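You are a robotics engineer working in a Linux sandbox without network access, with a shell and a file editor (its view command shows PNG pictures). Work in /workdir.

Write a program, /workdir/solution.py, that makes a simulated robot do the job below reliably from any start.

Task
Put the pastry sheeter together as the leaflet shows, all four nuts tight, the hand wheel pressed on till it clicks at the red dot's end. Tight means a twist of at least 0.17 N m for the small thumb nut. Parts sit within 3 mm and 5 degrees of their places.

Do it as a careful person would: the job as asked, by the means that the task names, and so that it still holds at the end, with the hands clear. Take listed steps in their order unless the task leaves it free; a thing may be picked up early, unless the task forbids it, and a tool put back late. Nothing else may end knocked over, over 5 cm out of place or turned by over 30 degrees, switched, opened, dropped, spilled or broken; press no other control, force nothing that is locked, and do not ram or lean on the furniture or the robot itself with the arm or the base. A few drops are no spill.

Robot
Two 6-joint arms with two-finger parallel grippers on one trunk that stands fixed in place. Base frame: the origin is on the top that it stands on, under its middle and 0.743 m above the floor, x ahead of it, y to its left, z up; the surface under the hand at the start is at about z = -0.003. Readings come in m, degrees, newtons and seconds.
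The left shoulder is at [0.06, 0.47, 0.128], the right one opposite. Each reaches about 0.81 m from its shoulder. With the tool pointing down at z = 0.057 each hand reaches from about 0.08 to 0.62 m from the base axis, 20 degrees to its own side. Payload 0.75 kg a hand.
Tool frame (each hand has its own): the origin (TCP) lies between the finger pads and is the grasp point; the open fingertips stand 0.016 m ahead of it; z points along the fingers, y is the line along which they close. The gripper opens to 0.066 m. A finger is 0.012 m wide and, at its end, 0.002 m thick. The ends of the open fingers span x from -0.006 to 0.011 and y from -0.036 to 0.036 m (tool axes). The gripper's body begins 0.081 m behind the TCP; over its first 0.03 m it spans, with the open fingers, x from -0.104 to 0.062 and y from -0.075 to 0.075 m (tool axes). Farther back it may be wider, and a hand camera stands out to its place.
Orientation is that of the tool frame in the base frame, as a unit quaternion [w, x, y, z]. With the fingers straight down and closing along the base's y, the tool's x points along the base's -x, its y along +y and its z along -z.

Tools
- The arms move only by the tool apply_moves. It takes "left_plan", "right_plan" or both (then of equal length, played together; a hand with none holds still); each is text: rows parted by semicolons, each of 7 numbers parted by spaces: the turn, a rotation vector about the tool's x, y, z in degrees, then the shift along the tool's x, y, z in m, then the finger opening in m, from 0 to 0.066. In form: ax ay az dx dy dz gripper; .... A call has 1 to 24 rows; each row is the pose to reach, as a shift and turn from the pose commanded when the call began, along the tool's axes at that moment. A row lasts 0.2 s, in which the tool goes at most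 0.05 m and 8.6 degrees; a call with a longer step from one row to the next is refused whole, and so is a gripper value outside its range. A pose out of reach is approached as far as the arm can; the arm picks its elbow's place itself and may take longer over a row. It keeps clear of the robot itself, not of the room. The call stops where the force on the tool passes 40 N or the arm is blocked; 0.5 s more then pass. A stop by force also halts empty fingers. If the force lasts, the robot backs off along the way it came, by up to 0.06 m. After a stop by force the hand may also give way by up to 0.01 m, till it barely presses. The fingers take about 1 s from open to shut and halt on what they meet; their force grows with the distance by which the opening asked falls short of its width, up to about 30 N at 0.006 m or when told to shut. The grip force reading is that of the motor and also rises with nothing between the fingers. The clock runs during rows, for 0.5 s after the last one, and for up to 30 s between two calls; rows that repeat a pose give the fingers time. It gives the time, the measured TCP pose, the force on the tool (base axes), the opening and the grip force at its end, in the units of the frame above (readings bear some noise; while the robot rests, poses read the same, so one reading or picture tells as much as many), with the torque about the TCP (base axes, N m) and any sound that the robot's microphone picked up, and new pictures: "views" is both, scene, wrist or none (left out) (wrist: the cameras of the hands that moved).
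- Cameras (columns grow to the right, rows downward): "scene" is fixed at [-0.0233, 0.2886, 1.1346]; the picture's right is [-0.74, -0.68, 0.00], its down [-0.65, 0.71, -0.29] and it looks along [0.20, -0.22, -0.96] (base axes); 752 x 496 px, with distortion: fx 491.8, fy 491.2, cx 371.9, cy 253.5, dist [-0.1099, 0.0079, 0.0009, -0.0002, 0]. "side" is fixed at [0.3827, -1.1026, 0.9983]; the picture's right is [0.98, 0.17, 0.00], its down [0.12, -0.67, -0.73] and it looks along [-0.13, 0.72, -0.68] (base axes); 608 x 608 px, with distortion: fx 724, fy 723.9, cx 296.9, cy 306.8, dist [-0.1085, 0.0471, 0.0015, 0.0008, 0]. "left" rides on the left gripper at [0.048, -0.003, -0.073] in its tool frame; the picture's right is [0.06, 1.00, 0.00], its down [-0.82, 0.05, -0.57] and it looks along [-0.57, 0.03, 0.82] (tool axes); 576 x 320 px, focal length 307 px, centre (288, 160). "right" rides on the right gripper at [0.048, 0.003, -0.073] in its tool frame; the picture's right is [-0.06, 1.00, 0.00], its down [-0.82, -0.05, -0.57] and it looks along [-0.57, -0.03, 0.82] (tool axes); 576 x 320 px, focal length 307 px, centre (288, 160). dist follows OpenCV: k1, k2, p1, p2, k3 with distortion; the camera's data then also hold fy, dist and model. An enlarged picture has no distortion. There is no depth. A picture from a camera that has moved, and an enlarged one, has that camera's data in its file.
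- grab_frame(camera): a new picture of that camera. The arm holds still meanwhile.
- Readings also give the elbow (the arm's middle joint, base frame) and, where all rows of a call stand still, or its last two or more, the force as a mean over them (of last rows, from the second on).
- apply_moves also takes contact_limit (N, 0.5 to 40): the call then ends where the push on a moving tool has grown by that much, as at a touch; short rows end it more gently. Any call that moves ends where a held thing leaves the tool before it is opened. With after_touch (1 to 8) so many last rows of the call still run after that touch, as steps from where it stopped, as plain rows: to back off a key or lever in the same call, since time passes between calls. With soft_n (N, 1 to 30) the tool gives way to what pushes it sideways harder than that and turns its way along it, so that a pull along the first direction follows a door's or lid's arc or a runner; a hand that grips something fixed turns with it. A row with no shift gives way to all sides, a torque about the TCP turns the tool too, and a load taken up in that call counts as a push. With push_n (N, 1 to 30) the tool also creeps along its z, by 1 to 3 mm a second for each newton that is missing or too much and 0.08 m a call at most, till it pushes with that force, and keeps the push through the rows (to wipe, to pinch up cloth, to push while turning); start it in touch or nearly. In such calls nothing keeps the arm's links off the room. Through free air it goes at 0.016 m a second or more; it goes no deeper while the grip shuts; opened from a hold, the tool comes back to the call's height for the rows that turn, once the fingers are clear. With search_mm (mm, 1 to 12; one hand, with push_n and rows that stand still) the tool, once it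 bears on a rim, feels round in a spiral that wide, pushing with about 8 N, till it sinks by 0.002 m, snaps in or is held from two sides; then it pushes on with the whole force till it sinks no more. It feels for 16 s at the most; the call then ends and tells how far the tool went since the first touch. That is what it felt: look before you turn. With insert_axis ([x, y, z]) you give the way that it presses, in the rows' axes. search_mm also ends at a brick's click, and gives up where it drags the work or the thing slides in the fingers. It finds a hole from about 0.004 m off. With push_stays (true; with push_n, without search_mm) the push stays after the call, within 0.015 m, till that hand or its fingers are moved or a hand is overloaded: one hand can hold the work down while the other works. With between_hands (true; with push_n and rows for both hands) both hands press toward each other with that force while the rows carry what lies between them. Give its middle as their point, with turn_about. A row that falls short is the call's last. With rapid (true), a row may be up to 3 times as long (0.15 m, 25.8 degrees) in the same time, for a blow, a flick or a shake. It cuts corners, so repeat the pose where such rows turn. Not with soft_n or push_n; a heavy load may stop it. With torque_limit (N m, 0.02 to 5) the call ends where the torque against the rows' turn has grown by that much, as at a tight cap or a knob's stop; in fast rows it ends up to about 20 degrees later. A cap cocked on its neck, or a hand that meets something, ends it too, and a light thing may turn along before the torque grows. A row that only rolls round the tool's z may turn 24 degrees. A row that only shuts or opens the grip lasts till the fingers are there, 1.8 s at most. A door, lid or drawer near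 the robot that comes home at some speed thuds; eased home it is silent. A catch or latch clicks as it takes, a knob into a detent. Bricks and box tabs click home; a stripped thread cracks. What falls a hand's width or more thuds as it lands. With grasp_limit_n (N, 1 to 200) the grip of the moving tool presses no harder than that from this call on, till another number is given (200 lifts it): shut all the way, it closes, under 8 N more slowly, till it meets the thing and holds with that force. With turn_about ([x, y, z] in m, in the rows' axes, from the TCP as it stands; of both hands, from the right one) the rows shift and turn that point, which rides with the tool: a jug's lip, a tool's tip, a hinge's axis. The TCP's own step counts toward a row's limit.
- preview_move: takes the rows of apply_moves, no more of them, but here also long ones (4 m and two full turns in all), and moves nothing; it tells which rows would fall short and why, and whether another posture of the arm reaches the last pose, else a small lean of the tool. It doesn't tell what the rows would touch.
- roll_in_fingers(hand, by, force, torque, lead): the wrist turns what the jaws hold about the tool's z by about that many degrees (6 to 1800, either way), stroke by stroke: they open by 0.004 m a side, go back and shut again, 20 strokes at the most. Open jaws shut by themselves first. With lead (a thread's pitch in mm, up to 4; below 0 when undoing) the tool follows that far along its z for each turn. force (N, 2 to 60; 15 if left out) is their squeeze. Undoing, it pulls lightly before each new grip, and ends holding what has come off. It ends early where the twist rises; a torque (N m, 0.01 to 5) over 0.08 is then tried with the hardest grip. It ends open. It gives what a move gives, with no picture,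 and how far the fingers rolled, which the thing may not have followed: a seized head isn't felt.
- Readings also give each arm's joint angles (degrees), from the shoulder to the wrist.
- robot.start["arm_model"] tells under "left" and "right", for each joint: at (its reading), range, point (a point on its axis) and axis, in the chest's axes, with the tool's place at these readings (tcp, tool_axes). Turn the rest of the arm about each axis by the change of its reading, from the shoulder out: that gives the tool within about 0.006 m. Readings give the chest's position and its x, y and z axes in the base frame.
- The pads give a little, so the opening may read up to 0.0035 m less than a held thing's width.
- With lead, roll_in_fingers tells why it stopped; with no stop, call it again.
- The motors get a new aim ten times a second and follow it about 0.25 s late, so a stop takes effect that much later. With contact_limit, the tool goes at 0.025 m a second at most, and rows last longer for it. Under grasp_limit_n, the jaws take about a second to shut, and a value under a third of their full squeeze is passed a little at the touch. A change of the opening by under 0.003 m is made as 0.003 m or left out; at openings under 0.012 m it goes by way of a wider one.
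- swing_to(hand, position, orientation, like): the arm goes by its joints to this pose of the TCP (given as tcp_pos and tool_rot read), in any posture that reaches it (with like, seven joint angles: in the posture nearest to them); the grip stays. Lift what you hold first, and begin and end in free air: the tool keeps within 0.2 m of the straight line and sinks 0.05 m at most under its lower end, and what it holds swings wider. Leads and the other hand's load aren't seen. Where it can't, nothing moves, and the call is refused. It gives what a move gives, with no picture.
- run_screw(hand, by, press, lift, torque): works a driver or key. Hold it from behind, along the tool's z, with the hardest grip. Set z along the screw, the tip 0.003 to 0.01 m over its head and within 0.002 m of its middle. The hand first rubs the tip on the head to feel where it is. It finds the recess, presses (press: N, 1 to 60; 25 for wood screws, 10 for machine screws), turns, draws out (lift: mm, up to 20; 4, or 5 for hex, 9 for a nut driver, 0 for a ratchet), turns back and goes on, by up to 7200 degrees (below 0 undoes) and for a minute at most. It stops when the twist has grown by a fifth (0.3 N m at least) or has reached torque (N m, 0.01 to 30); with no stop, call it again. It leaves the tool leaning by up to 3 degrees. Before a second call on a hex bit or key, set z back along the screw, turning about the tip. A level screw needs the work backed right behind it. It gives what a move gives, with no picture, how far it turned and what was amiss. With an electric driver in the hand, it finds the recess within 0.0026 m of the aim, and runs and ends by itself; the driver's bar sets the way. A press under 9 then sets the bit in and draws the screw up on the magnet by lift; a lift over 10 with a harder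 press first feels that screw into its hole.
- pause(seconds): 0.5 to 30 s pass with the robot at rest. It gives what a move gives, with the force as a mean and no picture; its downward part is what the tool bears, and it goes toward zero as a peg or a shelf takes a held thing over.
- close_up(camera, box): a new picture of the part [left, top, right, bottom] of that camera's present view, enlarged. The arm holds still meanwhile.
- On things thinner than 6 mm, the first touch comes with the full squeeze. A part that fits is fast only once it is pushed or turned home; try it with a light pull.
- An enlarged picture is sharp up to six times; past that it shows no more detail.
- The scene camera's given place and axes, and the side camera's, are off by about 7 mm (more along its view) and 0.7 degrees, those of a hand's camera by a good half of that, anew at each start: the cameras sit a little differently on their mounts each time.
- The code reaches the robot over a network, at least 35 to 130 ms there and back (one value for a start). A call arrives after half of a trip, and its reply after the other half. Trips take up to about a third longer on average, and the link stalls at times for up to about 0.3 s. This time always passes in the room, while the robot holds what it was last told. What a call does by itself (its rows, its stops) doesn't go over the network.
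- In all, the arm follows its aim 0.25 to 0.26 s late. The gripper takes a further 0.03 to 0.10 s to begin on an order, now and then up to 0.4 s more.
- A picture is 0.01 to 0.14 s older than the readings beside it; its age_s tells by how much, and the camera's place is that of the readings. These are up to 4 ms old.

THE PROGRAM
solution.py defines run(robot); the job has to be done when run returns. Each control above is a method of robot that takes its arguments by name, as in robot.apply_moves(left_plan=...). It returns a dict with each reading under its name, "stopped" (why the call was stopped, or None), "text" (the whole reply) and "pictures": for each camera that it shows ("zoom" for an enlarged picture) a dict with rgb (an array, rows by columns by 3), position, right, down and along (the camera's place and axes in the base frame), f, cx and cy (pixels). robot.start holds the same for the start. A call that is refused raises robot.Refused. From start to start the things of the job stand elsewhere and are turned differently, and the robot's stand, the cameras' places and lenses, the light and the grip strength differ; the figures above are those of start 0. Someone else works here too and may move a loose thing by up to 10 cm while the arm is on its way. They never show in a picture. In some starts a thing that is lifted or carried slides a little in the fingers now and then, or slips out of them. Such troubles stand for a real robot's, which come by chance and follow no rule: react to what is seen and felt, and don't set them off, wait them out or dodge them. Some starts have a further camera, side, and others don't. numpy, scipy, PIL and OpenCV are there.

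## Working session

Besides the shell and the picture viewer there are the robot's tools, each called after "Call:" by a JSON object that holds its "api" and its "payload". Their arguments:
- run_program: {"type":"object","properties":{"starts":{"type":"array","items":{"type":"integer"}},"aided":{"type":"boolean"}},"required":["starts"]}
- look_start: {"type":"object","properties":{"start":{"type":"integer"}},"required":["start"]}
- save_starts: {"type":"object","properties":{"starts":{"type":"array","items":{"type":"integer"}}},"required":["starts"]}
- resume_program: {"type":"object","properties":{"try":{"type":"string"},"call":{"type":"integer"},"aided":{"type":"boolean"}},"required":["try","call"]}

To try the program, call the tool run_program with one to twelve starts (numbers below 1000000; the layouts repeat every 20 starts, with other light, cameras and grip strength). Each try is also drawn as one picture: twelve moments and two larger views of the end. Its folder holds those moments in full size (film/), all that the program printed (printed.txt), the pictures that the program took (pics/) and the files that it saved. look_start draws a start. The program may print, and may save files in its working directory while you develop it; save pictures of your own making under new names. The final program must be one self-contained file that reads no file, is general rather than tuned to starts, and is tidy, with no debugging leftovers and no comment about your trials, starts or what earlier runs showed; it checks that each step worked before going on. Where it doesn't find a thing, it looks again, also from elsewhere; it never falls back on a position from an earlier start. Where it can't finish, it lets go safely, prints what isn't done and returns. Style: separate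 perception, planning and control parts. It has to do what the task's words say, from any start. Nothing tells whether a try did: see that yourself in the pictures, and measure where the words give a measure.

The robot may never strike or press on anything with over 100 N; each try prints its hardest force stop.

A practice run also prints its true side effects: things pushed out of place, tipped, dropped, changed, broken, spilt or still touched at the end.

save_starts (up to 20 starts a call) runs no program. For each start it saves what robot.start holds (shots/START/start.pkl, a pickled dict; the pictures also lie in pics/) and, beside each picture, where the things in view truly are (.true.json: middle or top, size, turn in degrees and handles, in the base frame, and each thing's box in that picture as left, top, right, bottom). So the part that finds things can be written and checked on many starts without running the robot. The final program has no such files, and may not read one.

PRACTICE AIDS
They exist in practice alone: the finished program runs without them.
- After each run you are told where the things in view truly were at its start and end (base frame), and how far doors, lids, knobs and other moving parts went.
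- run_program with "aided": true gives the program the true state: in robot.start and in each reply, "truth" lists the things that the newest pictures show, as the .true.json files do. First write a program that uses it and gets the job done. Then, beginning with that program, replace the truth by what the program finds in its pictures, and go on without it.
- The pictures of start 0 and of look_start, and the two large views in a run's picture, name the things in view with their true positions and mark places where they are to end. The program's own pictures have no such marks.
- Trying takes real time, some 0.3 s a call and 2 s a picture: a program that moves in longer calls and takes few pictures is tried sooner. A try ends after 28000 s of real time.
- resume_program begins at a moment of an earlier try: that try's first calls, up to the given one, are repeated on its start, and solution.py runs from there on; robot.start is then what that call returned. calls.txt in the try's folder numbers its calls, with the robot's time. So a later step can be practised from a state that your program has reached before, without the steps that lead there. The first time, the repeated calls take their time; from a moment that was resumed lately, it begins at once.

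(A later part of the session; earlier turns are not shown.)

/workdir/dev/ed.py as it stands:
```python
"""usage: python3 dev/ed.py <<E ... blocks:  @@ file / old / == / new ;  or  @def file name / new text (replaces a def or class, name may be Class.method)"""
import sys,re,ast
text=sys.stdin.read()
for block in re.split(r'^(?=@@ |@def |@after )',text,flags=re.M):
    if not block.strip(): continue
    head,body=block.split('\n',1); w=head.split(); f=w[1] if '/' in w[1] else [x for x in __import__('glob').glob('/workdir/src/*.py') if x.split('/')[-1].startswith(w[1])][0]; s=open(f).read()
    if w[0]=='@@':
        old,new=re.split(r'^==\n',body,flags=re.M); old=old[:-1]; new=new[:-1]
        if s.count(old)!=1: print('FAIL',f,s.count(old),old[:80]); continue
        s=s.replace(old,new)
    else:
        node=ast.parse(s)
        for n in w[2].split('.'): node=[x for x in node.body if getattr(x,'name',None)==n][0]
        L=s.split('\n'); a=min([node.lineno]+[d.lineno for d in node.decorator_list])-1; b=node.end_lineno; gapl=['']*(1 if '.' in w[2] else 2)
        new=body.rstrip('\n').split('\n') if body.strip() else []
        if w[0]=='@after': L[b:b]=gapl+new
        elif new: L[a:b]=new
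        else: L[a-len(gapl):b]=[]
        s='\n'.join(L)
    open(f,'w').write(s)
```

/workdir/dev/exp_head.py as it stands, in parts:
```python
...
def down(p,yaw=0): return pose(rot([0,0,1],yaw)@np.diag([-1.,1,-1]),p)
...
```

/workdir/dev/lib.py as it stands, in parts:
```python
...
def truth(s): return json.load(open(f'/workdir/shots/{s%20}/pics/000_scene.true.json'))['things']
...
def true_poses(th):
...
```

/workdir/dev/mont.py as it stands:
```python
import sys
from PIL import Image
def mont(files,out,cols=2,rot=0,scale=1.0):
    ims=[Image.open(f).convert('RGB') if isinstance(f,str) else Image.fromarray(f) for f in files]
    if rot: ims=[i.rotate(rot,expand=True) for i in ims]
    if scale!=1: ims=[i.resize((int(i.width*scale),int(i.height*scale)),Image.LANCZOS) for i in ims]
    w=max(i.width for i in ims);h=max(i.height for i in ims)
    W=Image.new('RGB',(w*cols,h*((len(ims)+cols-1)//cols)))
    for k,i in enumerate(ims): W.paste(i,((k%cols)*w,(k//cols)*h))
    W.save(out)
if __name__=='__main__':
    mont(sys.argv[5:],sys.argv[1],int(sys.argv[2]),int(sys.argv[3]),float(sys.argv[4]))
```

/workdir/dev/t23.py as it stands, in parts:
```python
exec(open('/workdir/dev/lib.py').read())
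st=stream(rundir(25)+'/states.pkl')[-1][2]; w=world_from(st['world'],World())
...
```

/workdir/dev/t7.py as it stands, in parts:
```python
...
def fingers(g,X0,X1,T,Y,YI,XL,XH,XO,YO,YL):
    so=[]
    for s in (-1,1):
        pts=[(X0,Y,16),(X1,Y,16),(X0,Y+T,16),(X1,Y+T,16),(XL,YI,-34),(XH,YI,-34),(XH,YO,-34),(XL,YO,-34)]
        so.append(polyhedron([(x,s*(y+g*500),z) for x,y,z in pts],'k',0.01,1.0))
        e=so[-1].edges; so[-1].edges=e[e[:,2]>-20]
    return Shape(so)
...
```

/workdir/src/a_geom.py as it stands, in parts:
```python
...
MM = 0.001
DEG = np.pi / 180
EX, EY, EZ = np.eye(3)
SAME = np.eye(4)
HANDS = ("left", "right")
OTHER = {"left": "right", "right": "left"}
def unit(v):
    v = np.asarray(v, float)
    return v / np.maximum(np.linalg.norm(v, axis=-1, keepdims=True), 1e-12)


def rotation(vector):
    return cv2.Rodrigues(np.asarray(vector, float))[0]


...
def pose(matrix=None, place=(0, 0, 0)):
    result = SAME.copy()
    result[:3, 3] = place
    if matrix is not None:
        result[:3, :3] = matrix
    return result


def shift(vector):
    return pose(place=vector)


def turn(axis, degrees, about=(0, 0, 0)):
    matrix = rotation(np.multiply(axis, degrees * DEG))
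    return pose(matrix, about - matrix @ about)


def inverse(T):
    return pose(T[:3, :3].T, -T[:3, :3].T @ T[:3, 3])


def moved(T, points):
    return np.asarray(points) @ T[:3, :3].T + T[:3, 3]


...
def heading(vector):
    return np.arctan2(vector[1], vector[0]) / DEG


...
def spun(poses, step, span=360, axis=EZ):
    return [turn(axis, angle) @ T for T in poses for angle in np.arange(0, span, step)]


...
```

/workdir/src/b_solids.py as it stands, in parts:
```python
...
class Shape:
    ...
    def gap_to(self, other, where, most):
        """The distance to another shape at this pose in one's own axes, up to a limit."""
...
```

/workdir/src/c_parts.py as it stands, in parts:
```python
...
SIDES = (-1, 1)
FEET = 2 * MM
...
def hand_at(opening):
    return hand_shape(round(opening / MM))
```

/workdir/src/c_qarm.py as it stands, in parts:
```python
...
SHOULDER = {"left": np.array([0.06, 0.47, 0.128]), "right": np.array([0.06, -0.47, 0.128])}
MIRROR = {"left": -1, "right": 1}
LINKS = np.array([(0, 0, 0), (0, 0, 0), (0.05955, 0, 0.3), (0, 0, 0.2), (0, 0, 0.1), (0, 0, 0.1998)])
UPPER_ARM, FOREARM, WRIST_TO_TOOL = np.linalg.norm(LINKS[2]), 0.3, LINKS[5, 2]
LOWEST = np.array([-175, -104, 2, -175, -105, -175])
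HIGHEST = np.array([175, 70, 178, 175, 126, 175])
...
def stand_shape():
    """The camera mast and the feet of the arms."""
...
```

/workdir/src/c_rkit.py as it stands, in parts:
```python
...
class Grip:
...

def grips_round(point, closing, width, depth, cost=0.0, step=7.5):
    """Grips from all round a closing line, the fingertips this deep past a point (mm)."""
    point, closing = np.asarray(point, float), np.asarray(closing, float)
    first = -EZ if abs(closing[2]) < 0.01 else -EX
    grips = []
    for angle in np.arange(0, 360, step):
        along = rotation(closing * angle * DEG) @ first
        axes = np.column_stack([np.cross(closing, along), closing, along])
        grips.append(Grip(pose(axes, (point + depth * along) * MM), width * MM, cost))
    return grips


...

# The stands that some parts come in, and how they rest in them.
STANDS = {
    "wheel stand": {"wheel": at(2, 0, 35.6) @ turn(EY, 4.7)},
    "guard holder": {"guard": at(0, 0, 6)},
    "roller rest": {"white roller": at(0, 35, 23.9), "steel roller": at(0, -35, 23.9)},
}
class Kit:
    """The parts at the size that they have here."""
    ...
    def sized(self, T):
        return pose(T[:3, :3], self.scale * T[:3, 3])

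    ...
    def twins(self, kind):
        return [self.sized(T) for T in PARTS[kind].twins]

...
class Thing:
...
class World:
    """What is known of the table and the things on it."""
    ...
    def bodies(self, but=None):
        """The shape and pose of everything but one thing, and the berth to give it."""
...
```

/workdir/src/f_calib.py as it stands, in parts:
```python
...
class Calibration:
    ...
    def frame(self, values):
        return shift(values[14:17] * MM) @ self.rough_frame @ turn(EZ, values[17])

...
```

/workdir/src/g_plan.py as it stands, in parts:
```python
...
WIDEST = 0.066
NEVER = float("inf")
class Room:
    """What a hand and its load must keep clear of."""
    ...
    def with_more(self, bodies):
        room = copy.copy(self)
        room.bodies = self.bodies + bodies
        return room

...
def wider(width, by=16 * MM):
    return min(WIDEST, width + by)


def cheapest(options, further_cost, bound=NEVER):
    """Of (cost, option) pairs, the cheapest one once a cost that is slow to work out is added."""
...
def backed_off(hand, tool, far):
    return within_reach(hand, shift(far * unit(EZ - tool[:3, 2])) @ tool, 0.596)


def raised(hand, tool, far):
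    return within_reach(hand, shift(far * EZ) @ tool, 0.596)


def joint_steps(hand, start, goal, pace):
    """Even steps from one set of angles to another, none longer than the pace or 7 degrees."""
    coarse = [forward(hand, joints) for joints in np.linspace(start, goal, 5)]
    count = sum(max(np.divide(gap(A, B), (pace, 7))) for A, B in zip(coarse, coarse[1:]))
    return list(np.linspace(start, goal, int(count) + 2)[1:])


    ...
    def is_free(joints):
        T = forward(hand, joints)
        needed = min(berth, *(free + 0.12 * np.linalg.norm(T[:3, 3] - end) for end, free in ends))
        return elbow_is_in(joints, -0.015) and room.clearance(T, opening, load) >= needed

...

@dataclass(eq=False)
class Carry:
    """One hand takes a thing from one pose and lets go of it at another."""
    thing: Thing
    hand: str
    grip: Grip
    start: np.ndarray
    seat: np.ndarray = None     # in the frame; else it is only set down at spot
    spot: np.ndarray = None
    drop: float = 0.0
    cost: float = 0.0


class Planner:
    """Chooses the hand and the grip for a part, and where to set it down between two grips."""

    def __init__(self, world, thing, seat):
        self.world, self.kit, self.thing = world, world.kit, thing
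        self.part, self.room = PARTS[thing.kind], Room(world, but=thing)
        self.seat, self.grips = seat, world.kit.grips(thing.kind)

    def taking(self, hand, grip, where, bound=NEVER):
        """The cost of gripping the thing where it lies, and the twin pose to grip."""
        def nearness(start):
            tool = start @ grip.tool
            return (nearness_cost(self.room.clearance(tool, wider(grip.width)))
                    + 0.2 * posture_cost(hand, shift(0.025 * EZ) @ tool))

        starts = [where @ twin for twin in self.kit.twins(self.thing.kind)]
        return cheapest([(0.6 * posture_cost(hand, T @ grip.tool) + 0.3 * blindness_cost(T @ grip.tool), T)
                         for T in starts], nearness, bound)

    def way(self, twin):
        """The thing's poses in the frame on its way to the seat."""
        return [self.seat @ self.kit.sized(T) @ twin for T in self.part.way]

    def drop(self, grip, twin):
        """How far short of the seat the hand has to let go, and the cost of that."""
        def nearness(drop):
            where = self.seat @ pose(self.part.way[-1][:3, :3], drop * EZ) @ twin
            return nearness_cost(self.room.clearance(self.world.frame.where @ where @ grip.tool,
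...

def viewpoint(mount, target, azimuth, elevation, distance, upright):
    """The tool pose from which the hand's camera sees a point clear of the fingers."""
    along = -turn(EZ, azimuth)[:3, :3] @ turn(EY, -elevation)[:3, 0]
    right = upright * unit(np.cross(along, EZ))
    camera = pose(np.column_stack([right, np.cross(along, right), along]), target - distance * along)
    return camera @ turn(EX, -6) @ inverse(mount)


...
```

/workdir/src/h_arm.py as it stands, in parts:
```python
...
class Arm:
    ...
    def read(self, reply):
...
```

```bash
cd /workdir && python3 - <<'E'
s=open('src/g_plan.py').read()
a=s.index('@dataclass(eq=False)\nclass Carry'); b=s.index('def viewpoint(')
s=s[:a]+'''@dataclass(eq=False)
class Hold:
    hand: str
    grip: Grip


@dataclass(eq=False)
class Step:
    """A hand picks a thing up, sets it down, takes it over or seats it."""
    action: str
    thing: Thing
    hand: str
    grip: Grip
    where: np.ndarray       # the thing's pose at that moment; a seat's is in the frame
    opening: float = 0.0
    twin: np.ndarray = None  # how the thing is turned against its seat
    drop: float = 0.0       # how far short of the seat it is let go


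class Planner:
    """Finds the cheapest chain of grips that gets a thing into its seat: straight, by way
    of the table, or from hand to hand. It begins where the thing lies, or with a hold."""
    REGRIP, HANDOVER = 1.0, 6.0

    def __init__(self, world, thing, seat, start):
        self.world, self.kit, self.thing, self.seat, self.start = world, world.kit, thing, seat, start
        self.part, self.room = PARTS[thing.kind], Room(world, but=thing)
        self.room.level -= 1.5 * MM
        self.twins = np.array(self.kit.twins(thing.kind))
        self.ways_round = np.array([self.kit.sized(T) for T in self.part.ways_round or self.part.twins])
        self.way = np.array([world.frame.where @ seat @ self.kit.sized(T) for T in self.part.way + self.part.stroke])
        self.holds = [Hold(hand, grip) for hand in HANDS for grip in self.kit.grips(thing.kind)]

    def reaching(self, hand, tools):
        lowest = (tools[..., 2, :3] @ FINGER_CORNERS.T).min(-1) + tools[..., 2, 3] - self.room.level
        return (0.8 * posture_cost(hand, tools) + 0.3 * blindness_cost(tools)
                + nearness_cost(np.minimum(lowest, Room.AMPLE)))

    def gripping(self, action, hold, where):
        """The cost and the step of a grip on the thing where it rests."""
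        def nearness(step):
            tool = step.where @ grip.tool
            least = min(self.room.clearance(T, step.opening) for T in (tool, backed_off(hand, tool, 0.03)))
            return (max(0, nearness_cost(least) - 0.5) + 0.1 * posture_cost(hand, raised(hand, tool, 0.03))
                    + (step.opening < wider(grip.width)))

        hand, grip, poses = hold.hand, hold.grip, where @ self.twins
        return cheapest([(cost + grip.cost + self.REGRIP, Step(action, self.thing, hand, grip, T, wider(grip.width, by)))
                         for cost, T in zip(self.reaching(hand, poses @ grip.tool), poses)
                         for by in (16 * MM, 7 * MM)], nearness)

    def carrying_in(self, hold):
        """The cost of the postures on the way into the seat, for each way round."""
        tools = self.way[:, None] @ self.ways_round @ hold.grip.tool
        return (posture_cost(hold.hand, tools) + blindness_cost(tools)).max(0) + (0 if hold.grip.seats else NEVER)

    def seating(self, hold):
        def nearness(step):
            end = self.world.frame.where @ self.seat @ self.part.short_by(step.drop) @ step.twin @ grip.tool
            cost = nearness_cost(self.room.clearance(end, wider(grip.width, 5 * MM)))
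            return cost if cost == NEVER else cost + 0.5 * max(
                nearness_cost(self.room.clearance(T, grip.width)) for T in self.way @ step.twin @ grip.tool)

        grip = hold.grip
        return cheapest([(cost + (drop - self.part.drops[0]) / 12,
                          Step("seat", self.thing, hold.hand, grip, self.seat, twin=twin, drop=drop * MM))
                         for cost, twin in zip(self.carrying_in(hold), self.ways_round)
                         for drop in self.part.drops], nearness)

    def meeting_cost(self, cosine):
        """Two hands meet best at about a right angle."""
        return np.where((cosine < 0.4) & (cosine > -0.72), self.HANDOVER + 4 * cosine ** 2, NEVER)

    def handing_over(self, giver, taker):
        """The left hand comes at the thing from the left, the right one from the right."""
        def crowding(step):
            return sum(nearness_cost(self.room.clearance(step.where @ grip.tool, WIDEST, load) - 10 * MM) - 0.6
                       for grip in (giver.grip, step.grip) for load in [(self.thing.shape, inverse(grip.tool))])

        opening, options = wider(taker.grip.width), []
        places = [shift(place) @ turn(EY, -pitch) @ turn(EX, roll) for pitch in (0, 25) for roll in (-15, 0, 15)
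                  for place in itertools.product((0.17, 0.25, 0.33), (-0.1, 0, 0.1), (0.14, 0.2, 0.26))]
        for tool in self.twins @ taker.grip.tool:
            along = {giver.hand: giver.grip.tool[:3, 2], taker.hand: tool[:3, 2]}
            cost = self.meeting_cost(along["left"] @ along["right"]) + taker.grip.cost
            if cost < NEVER:
                cost += nearness_cost(hand_at(wider(giver.grip.width, 8 * MM)).gap_to(
                    hand_at(opening), inverse(giver.grip.tool) @ tool, Room.AMPLE) - 3 * MM)
            if cost < NEVER:
                up, across = -unit(along["left"] + along["right"]), unit(along["right"] - along["left"])
                poses = places @ pose([np.cross(across, up), across, up]) @ shift(-self.thing.shape.middle)
                costs = posture_cost(giver.hand, poses @ giver.grip.tool) + posture_cost(taker.hand, poses @ tool)
                grip = replace(taker.grip, tool=tool)
                options += [(cost + 0.1 * more + 3 * T[2, 3] - 0.4, Step("take over", self.thing, taker.hand, grip, T, opening))
                            for more, T in zip(costs, poses)]
        return cheapest(options, crowding)

    def spots(self, count):
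        """Random poses on the table with free room round them."""
        chance = np.random.default_rng(0)
        for index, face in enumerate(self.part.faces[:self.part.steady]):
            lie = shift(self.world.level * EZ) @ self.kit.lie(self.thing.kind, face)
            tries = (shift((x, y, 0)) @ turn(EZ, yaw) @ lie
                     for x, y, yaw in chance.uniform((0.03, -0.3, 0), (0.5, 0.3, 360), (12 * count, 3)))
            yield from itertools.islice((T for T in tries if self.room.gap_round(self.thing.shape, T) > 12 * MM),
                                        count // 4 if index else count)

    def bounds(self, nodes):
        """Lower bounds of the cost of each step; the second node is the seat."""
        lengths = np.full((len(nodes),) * 2, NEVER, np.float32)
        rests = [index for index, node in enumerate(nodes) if not isinstance(node, Hold) and index != 1]
        rows = {hand: [index for index, node in enumerate(nodes) if isinstance(node, Hold) and node.hand == hand]
                for hand in HANDS}
        tools = {hand: self.twins[:, None] @ [nodes[index].grip.tool for index in rows[hand]] for hand in HANDS}
        for hand, other in OTHER.items():
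            extra = np.array([nodes[index].grip.cost for index in rows[hand]])
            lengths[rows[hand], 1] = [self.carrying_in(nodes[index]).min() for index in rows[hand]]
            for rest in rests:
                costs = self.reaching(hand, nodes[rest] @ tools[hand]).min(0) + extra + self.REGRIP
                lengths[rest, rows[hand]] = lengths[rows[hand], rest] = costs
            cosines = np.einsum("ak,tbk->tab", tools[other][0, :, :3, 2], tools[hand][..., :3, 2])
            lengths[np.ix_(rows[other], rows[hand])] = self.meeting_cost(cosines).min(0) + extra
        return lengths

    def plan(self, spots, bound):
        """The cost of the best chain under a bound, and its first step."""
        nodes = [self.start, self.seat, *self.holds, *self.spots(spots)]

        @functools.lru_cache(maxsize=None)
        def link(a, b):
            if not isinstance(nodes[a], Hold):
                return self.gripping("pick up", nodes[b], nodes[a])
            if isinstance(nodes[b], Hold):
                return self.handing_over(nodes[a], nodes[b])
            return self.seating(nodes[a]) if b == 1 else self.gripping("set down", nodes[a], nodes[b])

        cost, path = lazy_path(self.bounds(nodes), lambda a, b: link(a, b)[0], 1500, bound)
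        return cost, path and link(*path[:2])[1]


def next_step(world, starts, seat):
    """The next step toward getting one of some like things into a seat.

    Each start is a thing with its pose or its hold."""
    planners = [Planner(world, thing, seat, start) for thing, start in starts]
    for spots, bound in ((0, 6.5), (240, NEVER)):
        best = None
        for planner in planners:
            cost, step = planner.plan(spots, bound - 0.3 * (best is not None))
            if step:
                bound, best = cost, step
        if best:
            return best
    return None


'''+s[b:]
open('src/g_plan.py','w').write(s)
s=open('src/c_rkit.py').read()
a=s.index('def grips_round'); b=s.index('# The stands that some')
s=s[:a]+'''def grips_round(point, closing, width, depth, cost=0.0, step=7.5, seats=True):
    """Grips from all round a closing line, the fingertips this deep past a point (mm)."""
    point, closing = np.asarray(point, float), np.asarray(closing, float)
    first = -EZ if abs(closing[2]) < 0.01 else -EX
    grips = []
    for angle in np.arange(0, 360, step):
        along = rotation(closing * angle * DEG) @ first
        axes = np.column_stack([np.cross(closing, along), closing, along])
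        grips.append(Grip(pose(axes, (point + depth * along) * MM), width * MM, cost, seats))
    return grips


def turning_grips(points, closing, width, depth):
    """Grips that only serve to get a part off a wrong face, or into the other hand."""
    return [grip for point in points for s in SIDES
            for grip in grips_round(point, s * closing, width, depth, 0.7, 15, seats=False)]


def at(x, y, z, yaw=0):
    return shift(np.array([x, y, z]) * MM) @ turn(EZ, yaw)


@dataclass(eq=False)
class Part:
    """All lengths are for a kit of the nominal size."""
    seats: list         # poses in the frame, one for each such part
    way: list           # poses from the seat that lead to it; the last is just clear of it
    play: tuple         # the errors that the last may have: degrees about x, y, z, then mm
    drops: tuple        # how far short of its seat it may be let go, mm
    grips: list         # with the fingertips, not the tool's origin, at their place
    twins: list         # the turns that leave it looking the same
    faces: list         # the turns that lay it on each face, the usual one first
    steady: int = 1     # on so many of them it may be set down
    ways_round: list = None     # the turns that it may have in its seat, if not just its twins
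    stroke: list = field(default_factory=list)  # further poses that the hand must bring it to

    @property
    def outward(self):
        return unit(self.way[-1][:3, 3])

    def short_by(self, far):
        return pose(self.way[-1][:3, :3], far * self.outward)


HALF_TURN = [SAME, turn(EZ, 180)]
OVER, ON_X, ON_Y = turn(EX, 180), turn(EY, 90), turn(EX, 90)
BOARD_LEAN = turn(EX, -12)


def also_upside_down(height):
    return spun([SAME, turn(EX, 180, (0, 0, height * MM / 2))], 180)


def block_part(seat, height, depth, drops, twins, faces):
    grips = grips_round((0, 0, height / 2), EX, 19, depth) + turning_grips([(8, 0, height / 2)], EY, 34.1, 5)
    return Part([at(end * 85, 0, seat) for end in SIDES], [at(0, 0, z - seat) for z in (134, 115, 109)],
                (2.5, 1.2, 1.0, 0.5, 0.8, 1.5), drops, grips, twins, faces, steady=3)


def roller_part(seat, twins):
    grips = [grip for s in SIDES for grip in grips_round((0, 0, 0), s * EY, 36.2, 8) if grip.tool[2, 2] < 0]
    return Part([at(0, 0, seat)], [at(0, 0, 136 - seat), at(0, 0, 9)], (30, 0.8, 0.9, 0.9, 1.8, 2.5), (0,),
                grips, spun(twins, 15, axis=EX), [SAME])


def wheel_part():
    rolls = spun([SAME], 30, axis=EX)
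    grips = [grip for T in rolls for grip in grips_round((19, 0, 20.2), T[:3, 1], 12.1, 6, step=15)]
    grips += [replace(grip, tool=T @ grip.tool) for T in rolls for s in SIDES
              for grip in grips_round((0, 0, 22), s * EX, 11.4, 6, step=15) if grip.tool[2, 2] < -0.8]
    faces = [turn(EY, -90), turn(EY, 60)] + [turn(EY, -60) @ T for T in rolls[::2]] + [OVER]
    return Part([at(124.4, 0, 46)], [at(32, 0, 0), at(13, 0, 0)], (30, 1.5, 1.5, 1.5, 0.7, 0.7), (0,),
                grips, [SAME], faces, ways_round=spun([SAME], 15, axis=EX))


# In the order of the leaflet.
PARTS = {
    "pan": Part([at(0, 0, 12)], [at(0, 10, 124), at(0, 10, 45), at(0, 0, 6)], (3, 1.2, 0.8, 1.2, 1.2, 2), (0,),
                [grip for x in (0, -12, 12) for grip in grips_round((x, 0, 7.5), EY, 46, 4, abs(x) / 30)]
                + turning_grips([(45, 0, 6.5)], EY, 46, 2), HALF_TURN, [SAME, OVER, ON_Y]),
    "brass bearing": block_part(28, 18, 2, range(1, 24, 3), HALF_TURN, [SAME, ON_X, ON_Y, OVER]),
    "steel roller": roller_part(46, [SAME]),
    "blue block": block_part(46, 39, -3, (1, 5, 9), also_upside_down(39), [SAME, ON_X, ON_Y]),
    "white roller": roller_part(85, HALF_TURN),
    "black bearing": block_part(85, 24.4, 2, (1, 4, 7), HALF_TURN, [SAME, ON_X, ON_Y, OVER]),
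    "board": Part([at(0, 49, 12), at(0, -49, 12, 180)],
                  [at(0, 16, 42) @ BOARD_LEAN, at(0, 0, 17) @ BOARD_LEAN], (1.5, 1.2, 1, 1.1, 1.1, 1.3), (7,),
                  grips_round((0, 0, 45.3), EY, 56, 3) + turning_grips([(45, 0, 45.3)], EY, 56, 3)
                  + turning_grips([(45, -10, 13), (45, 10, 13)], EX, 18, 5),
                  HALF_TURN, [SAME, turn(EX, 80.5), turn(EY, 81.6), OVER], steady=2),
    "guard": Part([at(0, -30.1, 74)], [at(0, 0, 58), at(0, 0, 39)], (2, 0.7, 0.7, 0.6, 1.2, 1.3), (1, 4),
                  grips_round((0, 0, 22), EY, 4, 4) + turning_grips([(40, 0, 22)], EY, 4, 4)
                  + turning_grips([(35, 0, 17.6)], EZ, 35.2, 1.7), also_upside_down(35.2), [ON_Y, SAME], steady=0),
    "bar": Part([at(end * 85, 0, 110.2) for end in SIDES], [at(0, 0, 36), at(0, 0, 20)],
                (2, 2.5, 1.2, 0.8, 0.8, 1.5), (1, 4),
                grips_round((0, 0, 5), EX, 18, 2) + grips_round((0, 0, 5), EX, 18, 0, 0.5)
                + turning_grips([(0, 26, 5)], EZ, 10, 4), also_upside_down(10), [SAME, ON_X, ON_Y]),
    "nut": Part([at(end * 85, s * 26, 120.2) for end in SIDES for s in SIDES], [at(0, 0, 25), at(0, 0, 10)],
                (2, 2, 30, 0.8, 0.8, 1.5), (0,), grips_round((0, 0, 10), EX, 22.6, 4.5),
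                spun([SAME], 15), [SAME, ON_Y, OVER], steady=2, stroke=[at(0, 0, 3, -30), at(0, 0, 3, -60)]),
    "wheel": wheel_part(),
}

'''+s[b:]
open('src/c_rkit.py','w').write(s)
E
python3 dev/ed.py <<'E'
@@ a_geom
from dataclasses import dataclass
==
from dataclasses import dataclass, field, replace
@@ a_geom
from scipy.sparse.csgraph import dijkstra
from scipy.spatial import C
==
from scipy.spatial import C
@@ c_rkit
    cost: float

==
    cost: float
    seats: bool = True  # whether the part can be seated in this grip

@@ c_parts
(66.7, 72.6), "green")]
==
(70, 74), "green")]
@@ c_parts
lip = [(3.3, 72.6), (5.6, 72.6),
==
lip = [(3.3, 74), (5.6, 74),
@@ c_qarm
FINGERTIP = np.array([2.3, 0, 16]) * MM
==
FINGERTIP = np.array([2.3, 0, 16]) * MM
FINGER_CORNERS = FINGERTIP + np.outer(SIDES, 5 * MM * EX)
@def c_qarm wrist_of
def wrist_of(hand, tool):
    """Where the wrist lies from the shoulder."""
    return tool[..., :3, 3] - WRIST_TO_TOOL * tool[..., :3, 2] - SHOULDER[hand]
@def c_qarm joints_for
def joints_for(hand, tool):
    """The angles for a tool pose, or for many, with the elbow up; out of reach the arm is straight."""
    x, y, z = wrist_of(hand, tool).T
    far = np.sqrt(x * x + y * y + z * z)
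    waist, lean = np.arctan2(y, x), np.arctan2(np.hypot(x, y), z)
    upper, fore = (np.arccos(np.clip((a * a + far * far - b * b) / (2 * a * far), -1, 1))
                   for a, b in ((UPPER_ARM, FOREARM), (FOREARM, UPPER_ARM)))
    shoulder, slope = lean - upper - math.atan2(LINKS[2, 0], LINKS[2, 2]), lean + fore
    cw, sw, cs, ss = np.cos(waist), np.sin(waist), np.cos(slope), np.sin(slope)
    ahead, left, up = tool.T[:3, :3].swapaxes(0, 1)
    out, side = cw * ahead + sw * left, cw * left - sw * ahead
    under, along, mirror = cs * out - ss * up, ss * out + cs * up, MIRROR[hand]
    return np.array([mirror * waist, shoulder, slope - shoulder, mirror * np.arctan2(side[2], under[2]),
                     np.arccos(np.clip(along[2], -1, 1)), mirror * np.arctan2(along[1], -along[0])]).T / DEG
@def g_plan Room.__init__
    def __init__(self, world, but=None, more=(), margin=0.0):
        self.level, self.bodies = world.level, []
        self.back = (world.leaflet.where[0, 3] if world.leaflet else 0.45) + 0.19
        self.add([(shape, where, berth + margin) for shape, where, berth
                  in [*world.bodies(but), (stand_shape(), SAME, 8 * MM), *more]])

    def add(self, bodies):
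        self.bodies = self.bodies + bodies
        self.middles = np.array([moved(where, shape.middle) for shape, where, _ in self.bodies])
        self.radii = np.array([shape.radius + berth for shape, _, berth in self.bodies])
        return self
@def g_plan Room.with_more
    def gap_round(self, shape, where):
        """The least distance of a shape from any of the bodies."""
        apart = np.linalg.norm(self.middles - moved(where, shape.middle), axis=1) - self.radii - shape.radius
        back = inverse(where)
        return min((shape.gap_to(other, back @ T, self.AMPLE + berth) - berth
                    for other, T, berth in itertools.compress(self.bodies, apart < self.AMPLE)), default=self.AMPLE)
@def g_plan Room.clearance
    def clearance(self, tool, opening, load=None):
        """The least distance from anything; a load is a shape and its pose in the tool."""
        least = self.AMPLE
        for shape, T in [(hand_at(opening), SAME)] + ([load] if load else []):
            points = moved(tool @ T, shape.points)
            least = min(least, self.back - points[:, 0].max(), 0.6 - np.abs(points[:, 1]).max(),
                        points[:, 2].min() - self.level, self.gap_round(shape, tool @ T))
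        return least
@@ g_plan
room.with_more(crowd)
==
copy.copy(room).add(crowd)
@def g_plan elbow_is_in
def elbow_is_in(joints, by=0.0):
    """An upper arm that leans back must not swing out over the table's side."""
    return -0.3 * np.sin(joints[..., 1] * DEG) * np.sin(joints[..., 0] * DEG) < 0.085 - by
@def g_plan posture_cost
def slant_of(direction):
    """The angle of a unit vector from straight down."""
    return np.arccos(np.clip(-direction[..., 2], -1, 1)) / DEG


def posture_cost(hand, tool):
    """Low for a tool that points down, well within the arm's reach and ranges."""
    far, lean = np.linalg.norm(wrist_of(hand, tool), axis=-1), slant_of(tool[..., :3, 2])
    joints = joints_for(hand, tool)
    spare = np.minimum(np.minimum(joints - LOWEST, HIGHEST - joints).min(-1), joints[..., 4] - 8)
    cost = (lean / 35) ** 2 + (np.maximum(0, far - 0.56) / 0.022) ** 2 + (np.maximum(0, 20 - spare) / 13) ** 2
    return np.where((far > 0.14) & (far < 0.597) & (lean <= 70) & (spare >= 7) & elbow_is_in(joints), cost, NEVER)[()]
@def g_plan blindness_cost
def blindness_cost(tool):
    """A hand's camera that looks in from the side sees little of what lies below the fingers."""
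    return (np.maximum(0, slant_of(tool[..., :3, :3] @ (-0.55, 0, 0.835)) - 45) / 18) ** 2
@def g_plan nearness_cost
def nearness_cost(clearance):
    return np.where(clearance < 1 * MM, NEVER, 3 * MM / np.maximum(clearance, 1 * MM))[()]
@@ g_plan
def within_reach(
==
def lazy_path(lengths, true_length, tries, bound=NEVER):
    """The length and the nodes of a short way from node 0 to node 1.

    The given lengths are lower bounds; a leg's true length is only worked out once the leg
    lies on what seems the shortest way. The longer that takes, the sooner a way will do."""
    best, known = None, set()
    for count in range(tries):
        to_go, before = np.where(np.arange(len(lengths)) == 1, 0, lengths[:, 1]), None
        while not np.array_equal(to_go, before):
            before, to_go = to_go, np.minimum(to_go, (lengths + to_go).min(1))
        if to_go[0] >= bound / (1 + 0.003 * count * (best is not None)):
            break
        path = [0]
        while path[-1] != 1:
            path.append(int((lengths[path[-1]] + to_go).argmin()))
        legs = sorted(zip(path, path[1:]), key=min)
        for leg in legs:
            if leg not in known:
                known.add(leg)
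                lengths[leg] = max(lengths[leg], true_length(*leg))
            if lengths[leg] == NEVER:
                break
        total = sum(lengths[leg] for leg in legs)
        if total < bound:
            bound, best = total, path
    return bound, best


def within_reach(
@@ g_plan
    @functools.lru_cache(maxsize=None)
    def is_open(a, b):
        steps = joint_steps(hand, nodes[a], nodes[b], 10 * MM)
        return all(is_free(joints) for first in (0, 2, 1, 3) for joints in steps[first::4])
==
    def toll(a, b):
        steps = joint_steps(hand, nodes[a], nodes[b], 10 * MM)
        return 0 if all(is_free(joints) for first in (0, 2, 1, 3) for joints in steps[first::4]) else NEVER
@@ g_plan
    for _ in range(10 * count):
        before, path = dijkstra(lengths, indices=0, return_predecessors=True)[1], [1]
        if before[1] < 0:
            break
        while path[0] != 0:
            path.insert(0, before[path[0]])
        shut = next((leg for leg in zip(path, path[1:]) if not is_open(*leg)), None)
        if shut is None:
            return nodes[path[1:]]
        lengths[shut] = lengths[shut[::-1]] = 0
    return None
==
    path = lazy_path(lengths, toll, 10 * count)[1]
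    return path and nodes[path[1:]]
E
cat > dev/t14.py <<'E'
exec(open('/workdir/dev/lib.py').read())
def world_of(s):
    th=truth(s); tp,k=true_poses(th); w=World(); w.kit=Kit(k)
    for kind,T in tp:
        t=Thing(kind,w.kit.shape(kind),T,2.)
        if kind=='frame': w.frame=t; w.level=T[2,3]; t.where=shift(FEET*EZ)@T
        else: w.loose.append(t)
    return w
def chain(w,th,seat):
    starts=[(t,t.where) for t in th]; out=''; t0=time.time(); c=None
    for _ in range(9):
        c=next_step(w,starts,seat)
        if c is None: out+='NONE'; break
        T=w.frame.where@seat@c.twin if c.action=='seat' else c.where
        out+={'pick up':c.hand[0].upper(),'set down':'_','take over':'H','seat':'>'}[c.action]+'%.0f'%slant_of((T@c.grip.tool)[:3,2])
        if c.action=='seat': break
        c.thing.where=c.where; starts=[(c.thing,c.where if c.action=='set down' else Hold(c.hand,c.grip))]
    return out+(f'({time.time()-t0:.0f}s)' if time.time()-t0>4 else ''),c.thing if c else th[0]
for a in sys.argv[1:]:
    s=int(a.rstrip('f')); w=world_of(s); out=[]
    w.loose.append(Thing('wheel',w.kit.shape('wheel'),shift((.2,-.33,w.level))@turn(EZ,47*s)@w.kit.sized(STANDS['wheel stand']['wheel'])))
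    for kind,part in PARTS.items():
        for i,seat in enumerate(part.seats):
            seat=w.kit.sized(seat); th=[t for t in w.loose if t.kind==kind]
            if not th: continue
            x=th[0]; T0=x.where
            if 'f' in a:
                for j,f in enumerate(part.faces[:4] if i==0 else []):
                    if j or kind in ('guard','wheel'): x.where=shift((*T0[:2,3],w.level))@turn(EZ,heading(T0[:3,0]))@w.kit.lie(kind,f); out.append(f'{kind[:3]}{j}:'+chain(w,[x],seat)[0])
            else:
                o,x=chain(w,th,seat); out.append(kind[:3]+':'+o)
            if kind=='nut' and i<3: w.loose.append(replace(x,where=T0))
            w.loose.remove(x); x.where=seat; w.seated.append(x)
    print(s,' '.join(out),flush=True)
E
python3 dev/t14.py 3 4 & python3 dev/t14.py 0f; wait
```

```text
3 pan:L8>8 bra:R38>38 bra:R15>15 ste:L8>8 blu:R38>38 blu:R23>23 whi:L8>8 bla:R30>30 bla:L8>8 boa:L0_0R0>0 boa:L0>0 gua:L8>8 bar:R38>38 bar:R23>23 nut:R0_0L23>23 nut:R38>38 nut:R30>30 nut:R15>15 whe:R30>15
4 pan:L8>8 bra:R0>0 bra:L0>0 ste:L8>8 blu:R0>0 blu:R0_0L0>0 whi:L8>8 bla:R0>0 bla:R0_0L0>0 boa:L0>0 boa:NONE gua:L15>15 bar:R0>0 bar:R0_0L0>0 nut:R0>0 nut:R0>0 nut:R0_0L0>0 nut:R38>38 whe:R30H45>30
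0 pan1:L45H64>8 pan2:NONE bra1:R0H45>23 bra2:R30>60 bra3:R45_45R38>52 blu1:R0H45>23 blu2:L38>52 bla1:R30H59>23 bla2:R30>60 bla3:R45_45R38>52 boa1:L10H45>0 boa2:L29_52L0>0 boa3:L45H68>0 gua0:R0H45>8 gua1:L8>8 bar1:R0H45>23 bar2:R38>52 nut1:R30>60 nut2:R0H68>45 whe0:R15_15L30>60(6s) whe1:R45H45>45(4s) whe2:R15_15L30>60(8s) whe3:R15_15L30>60(8s)
```

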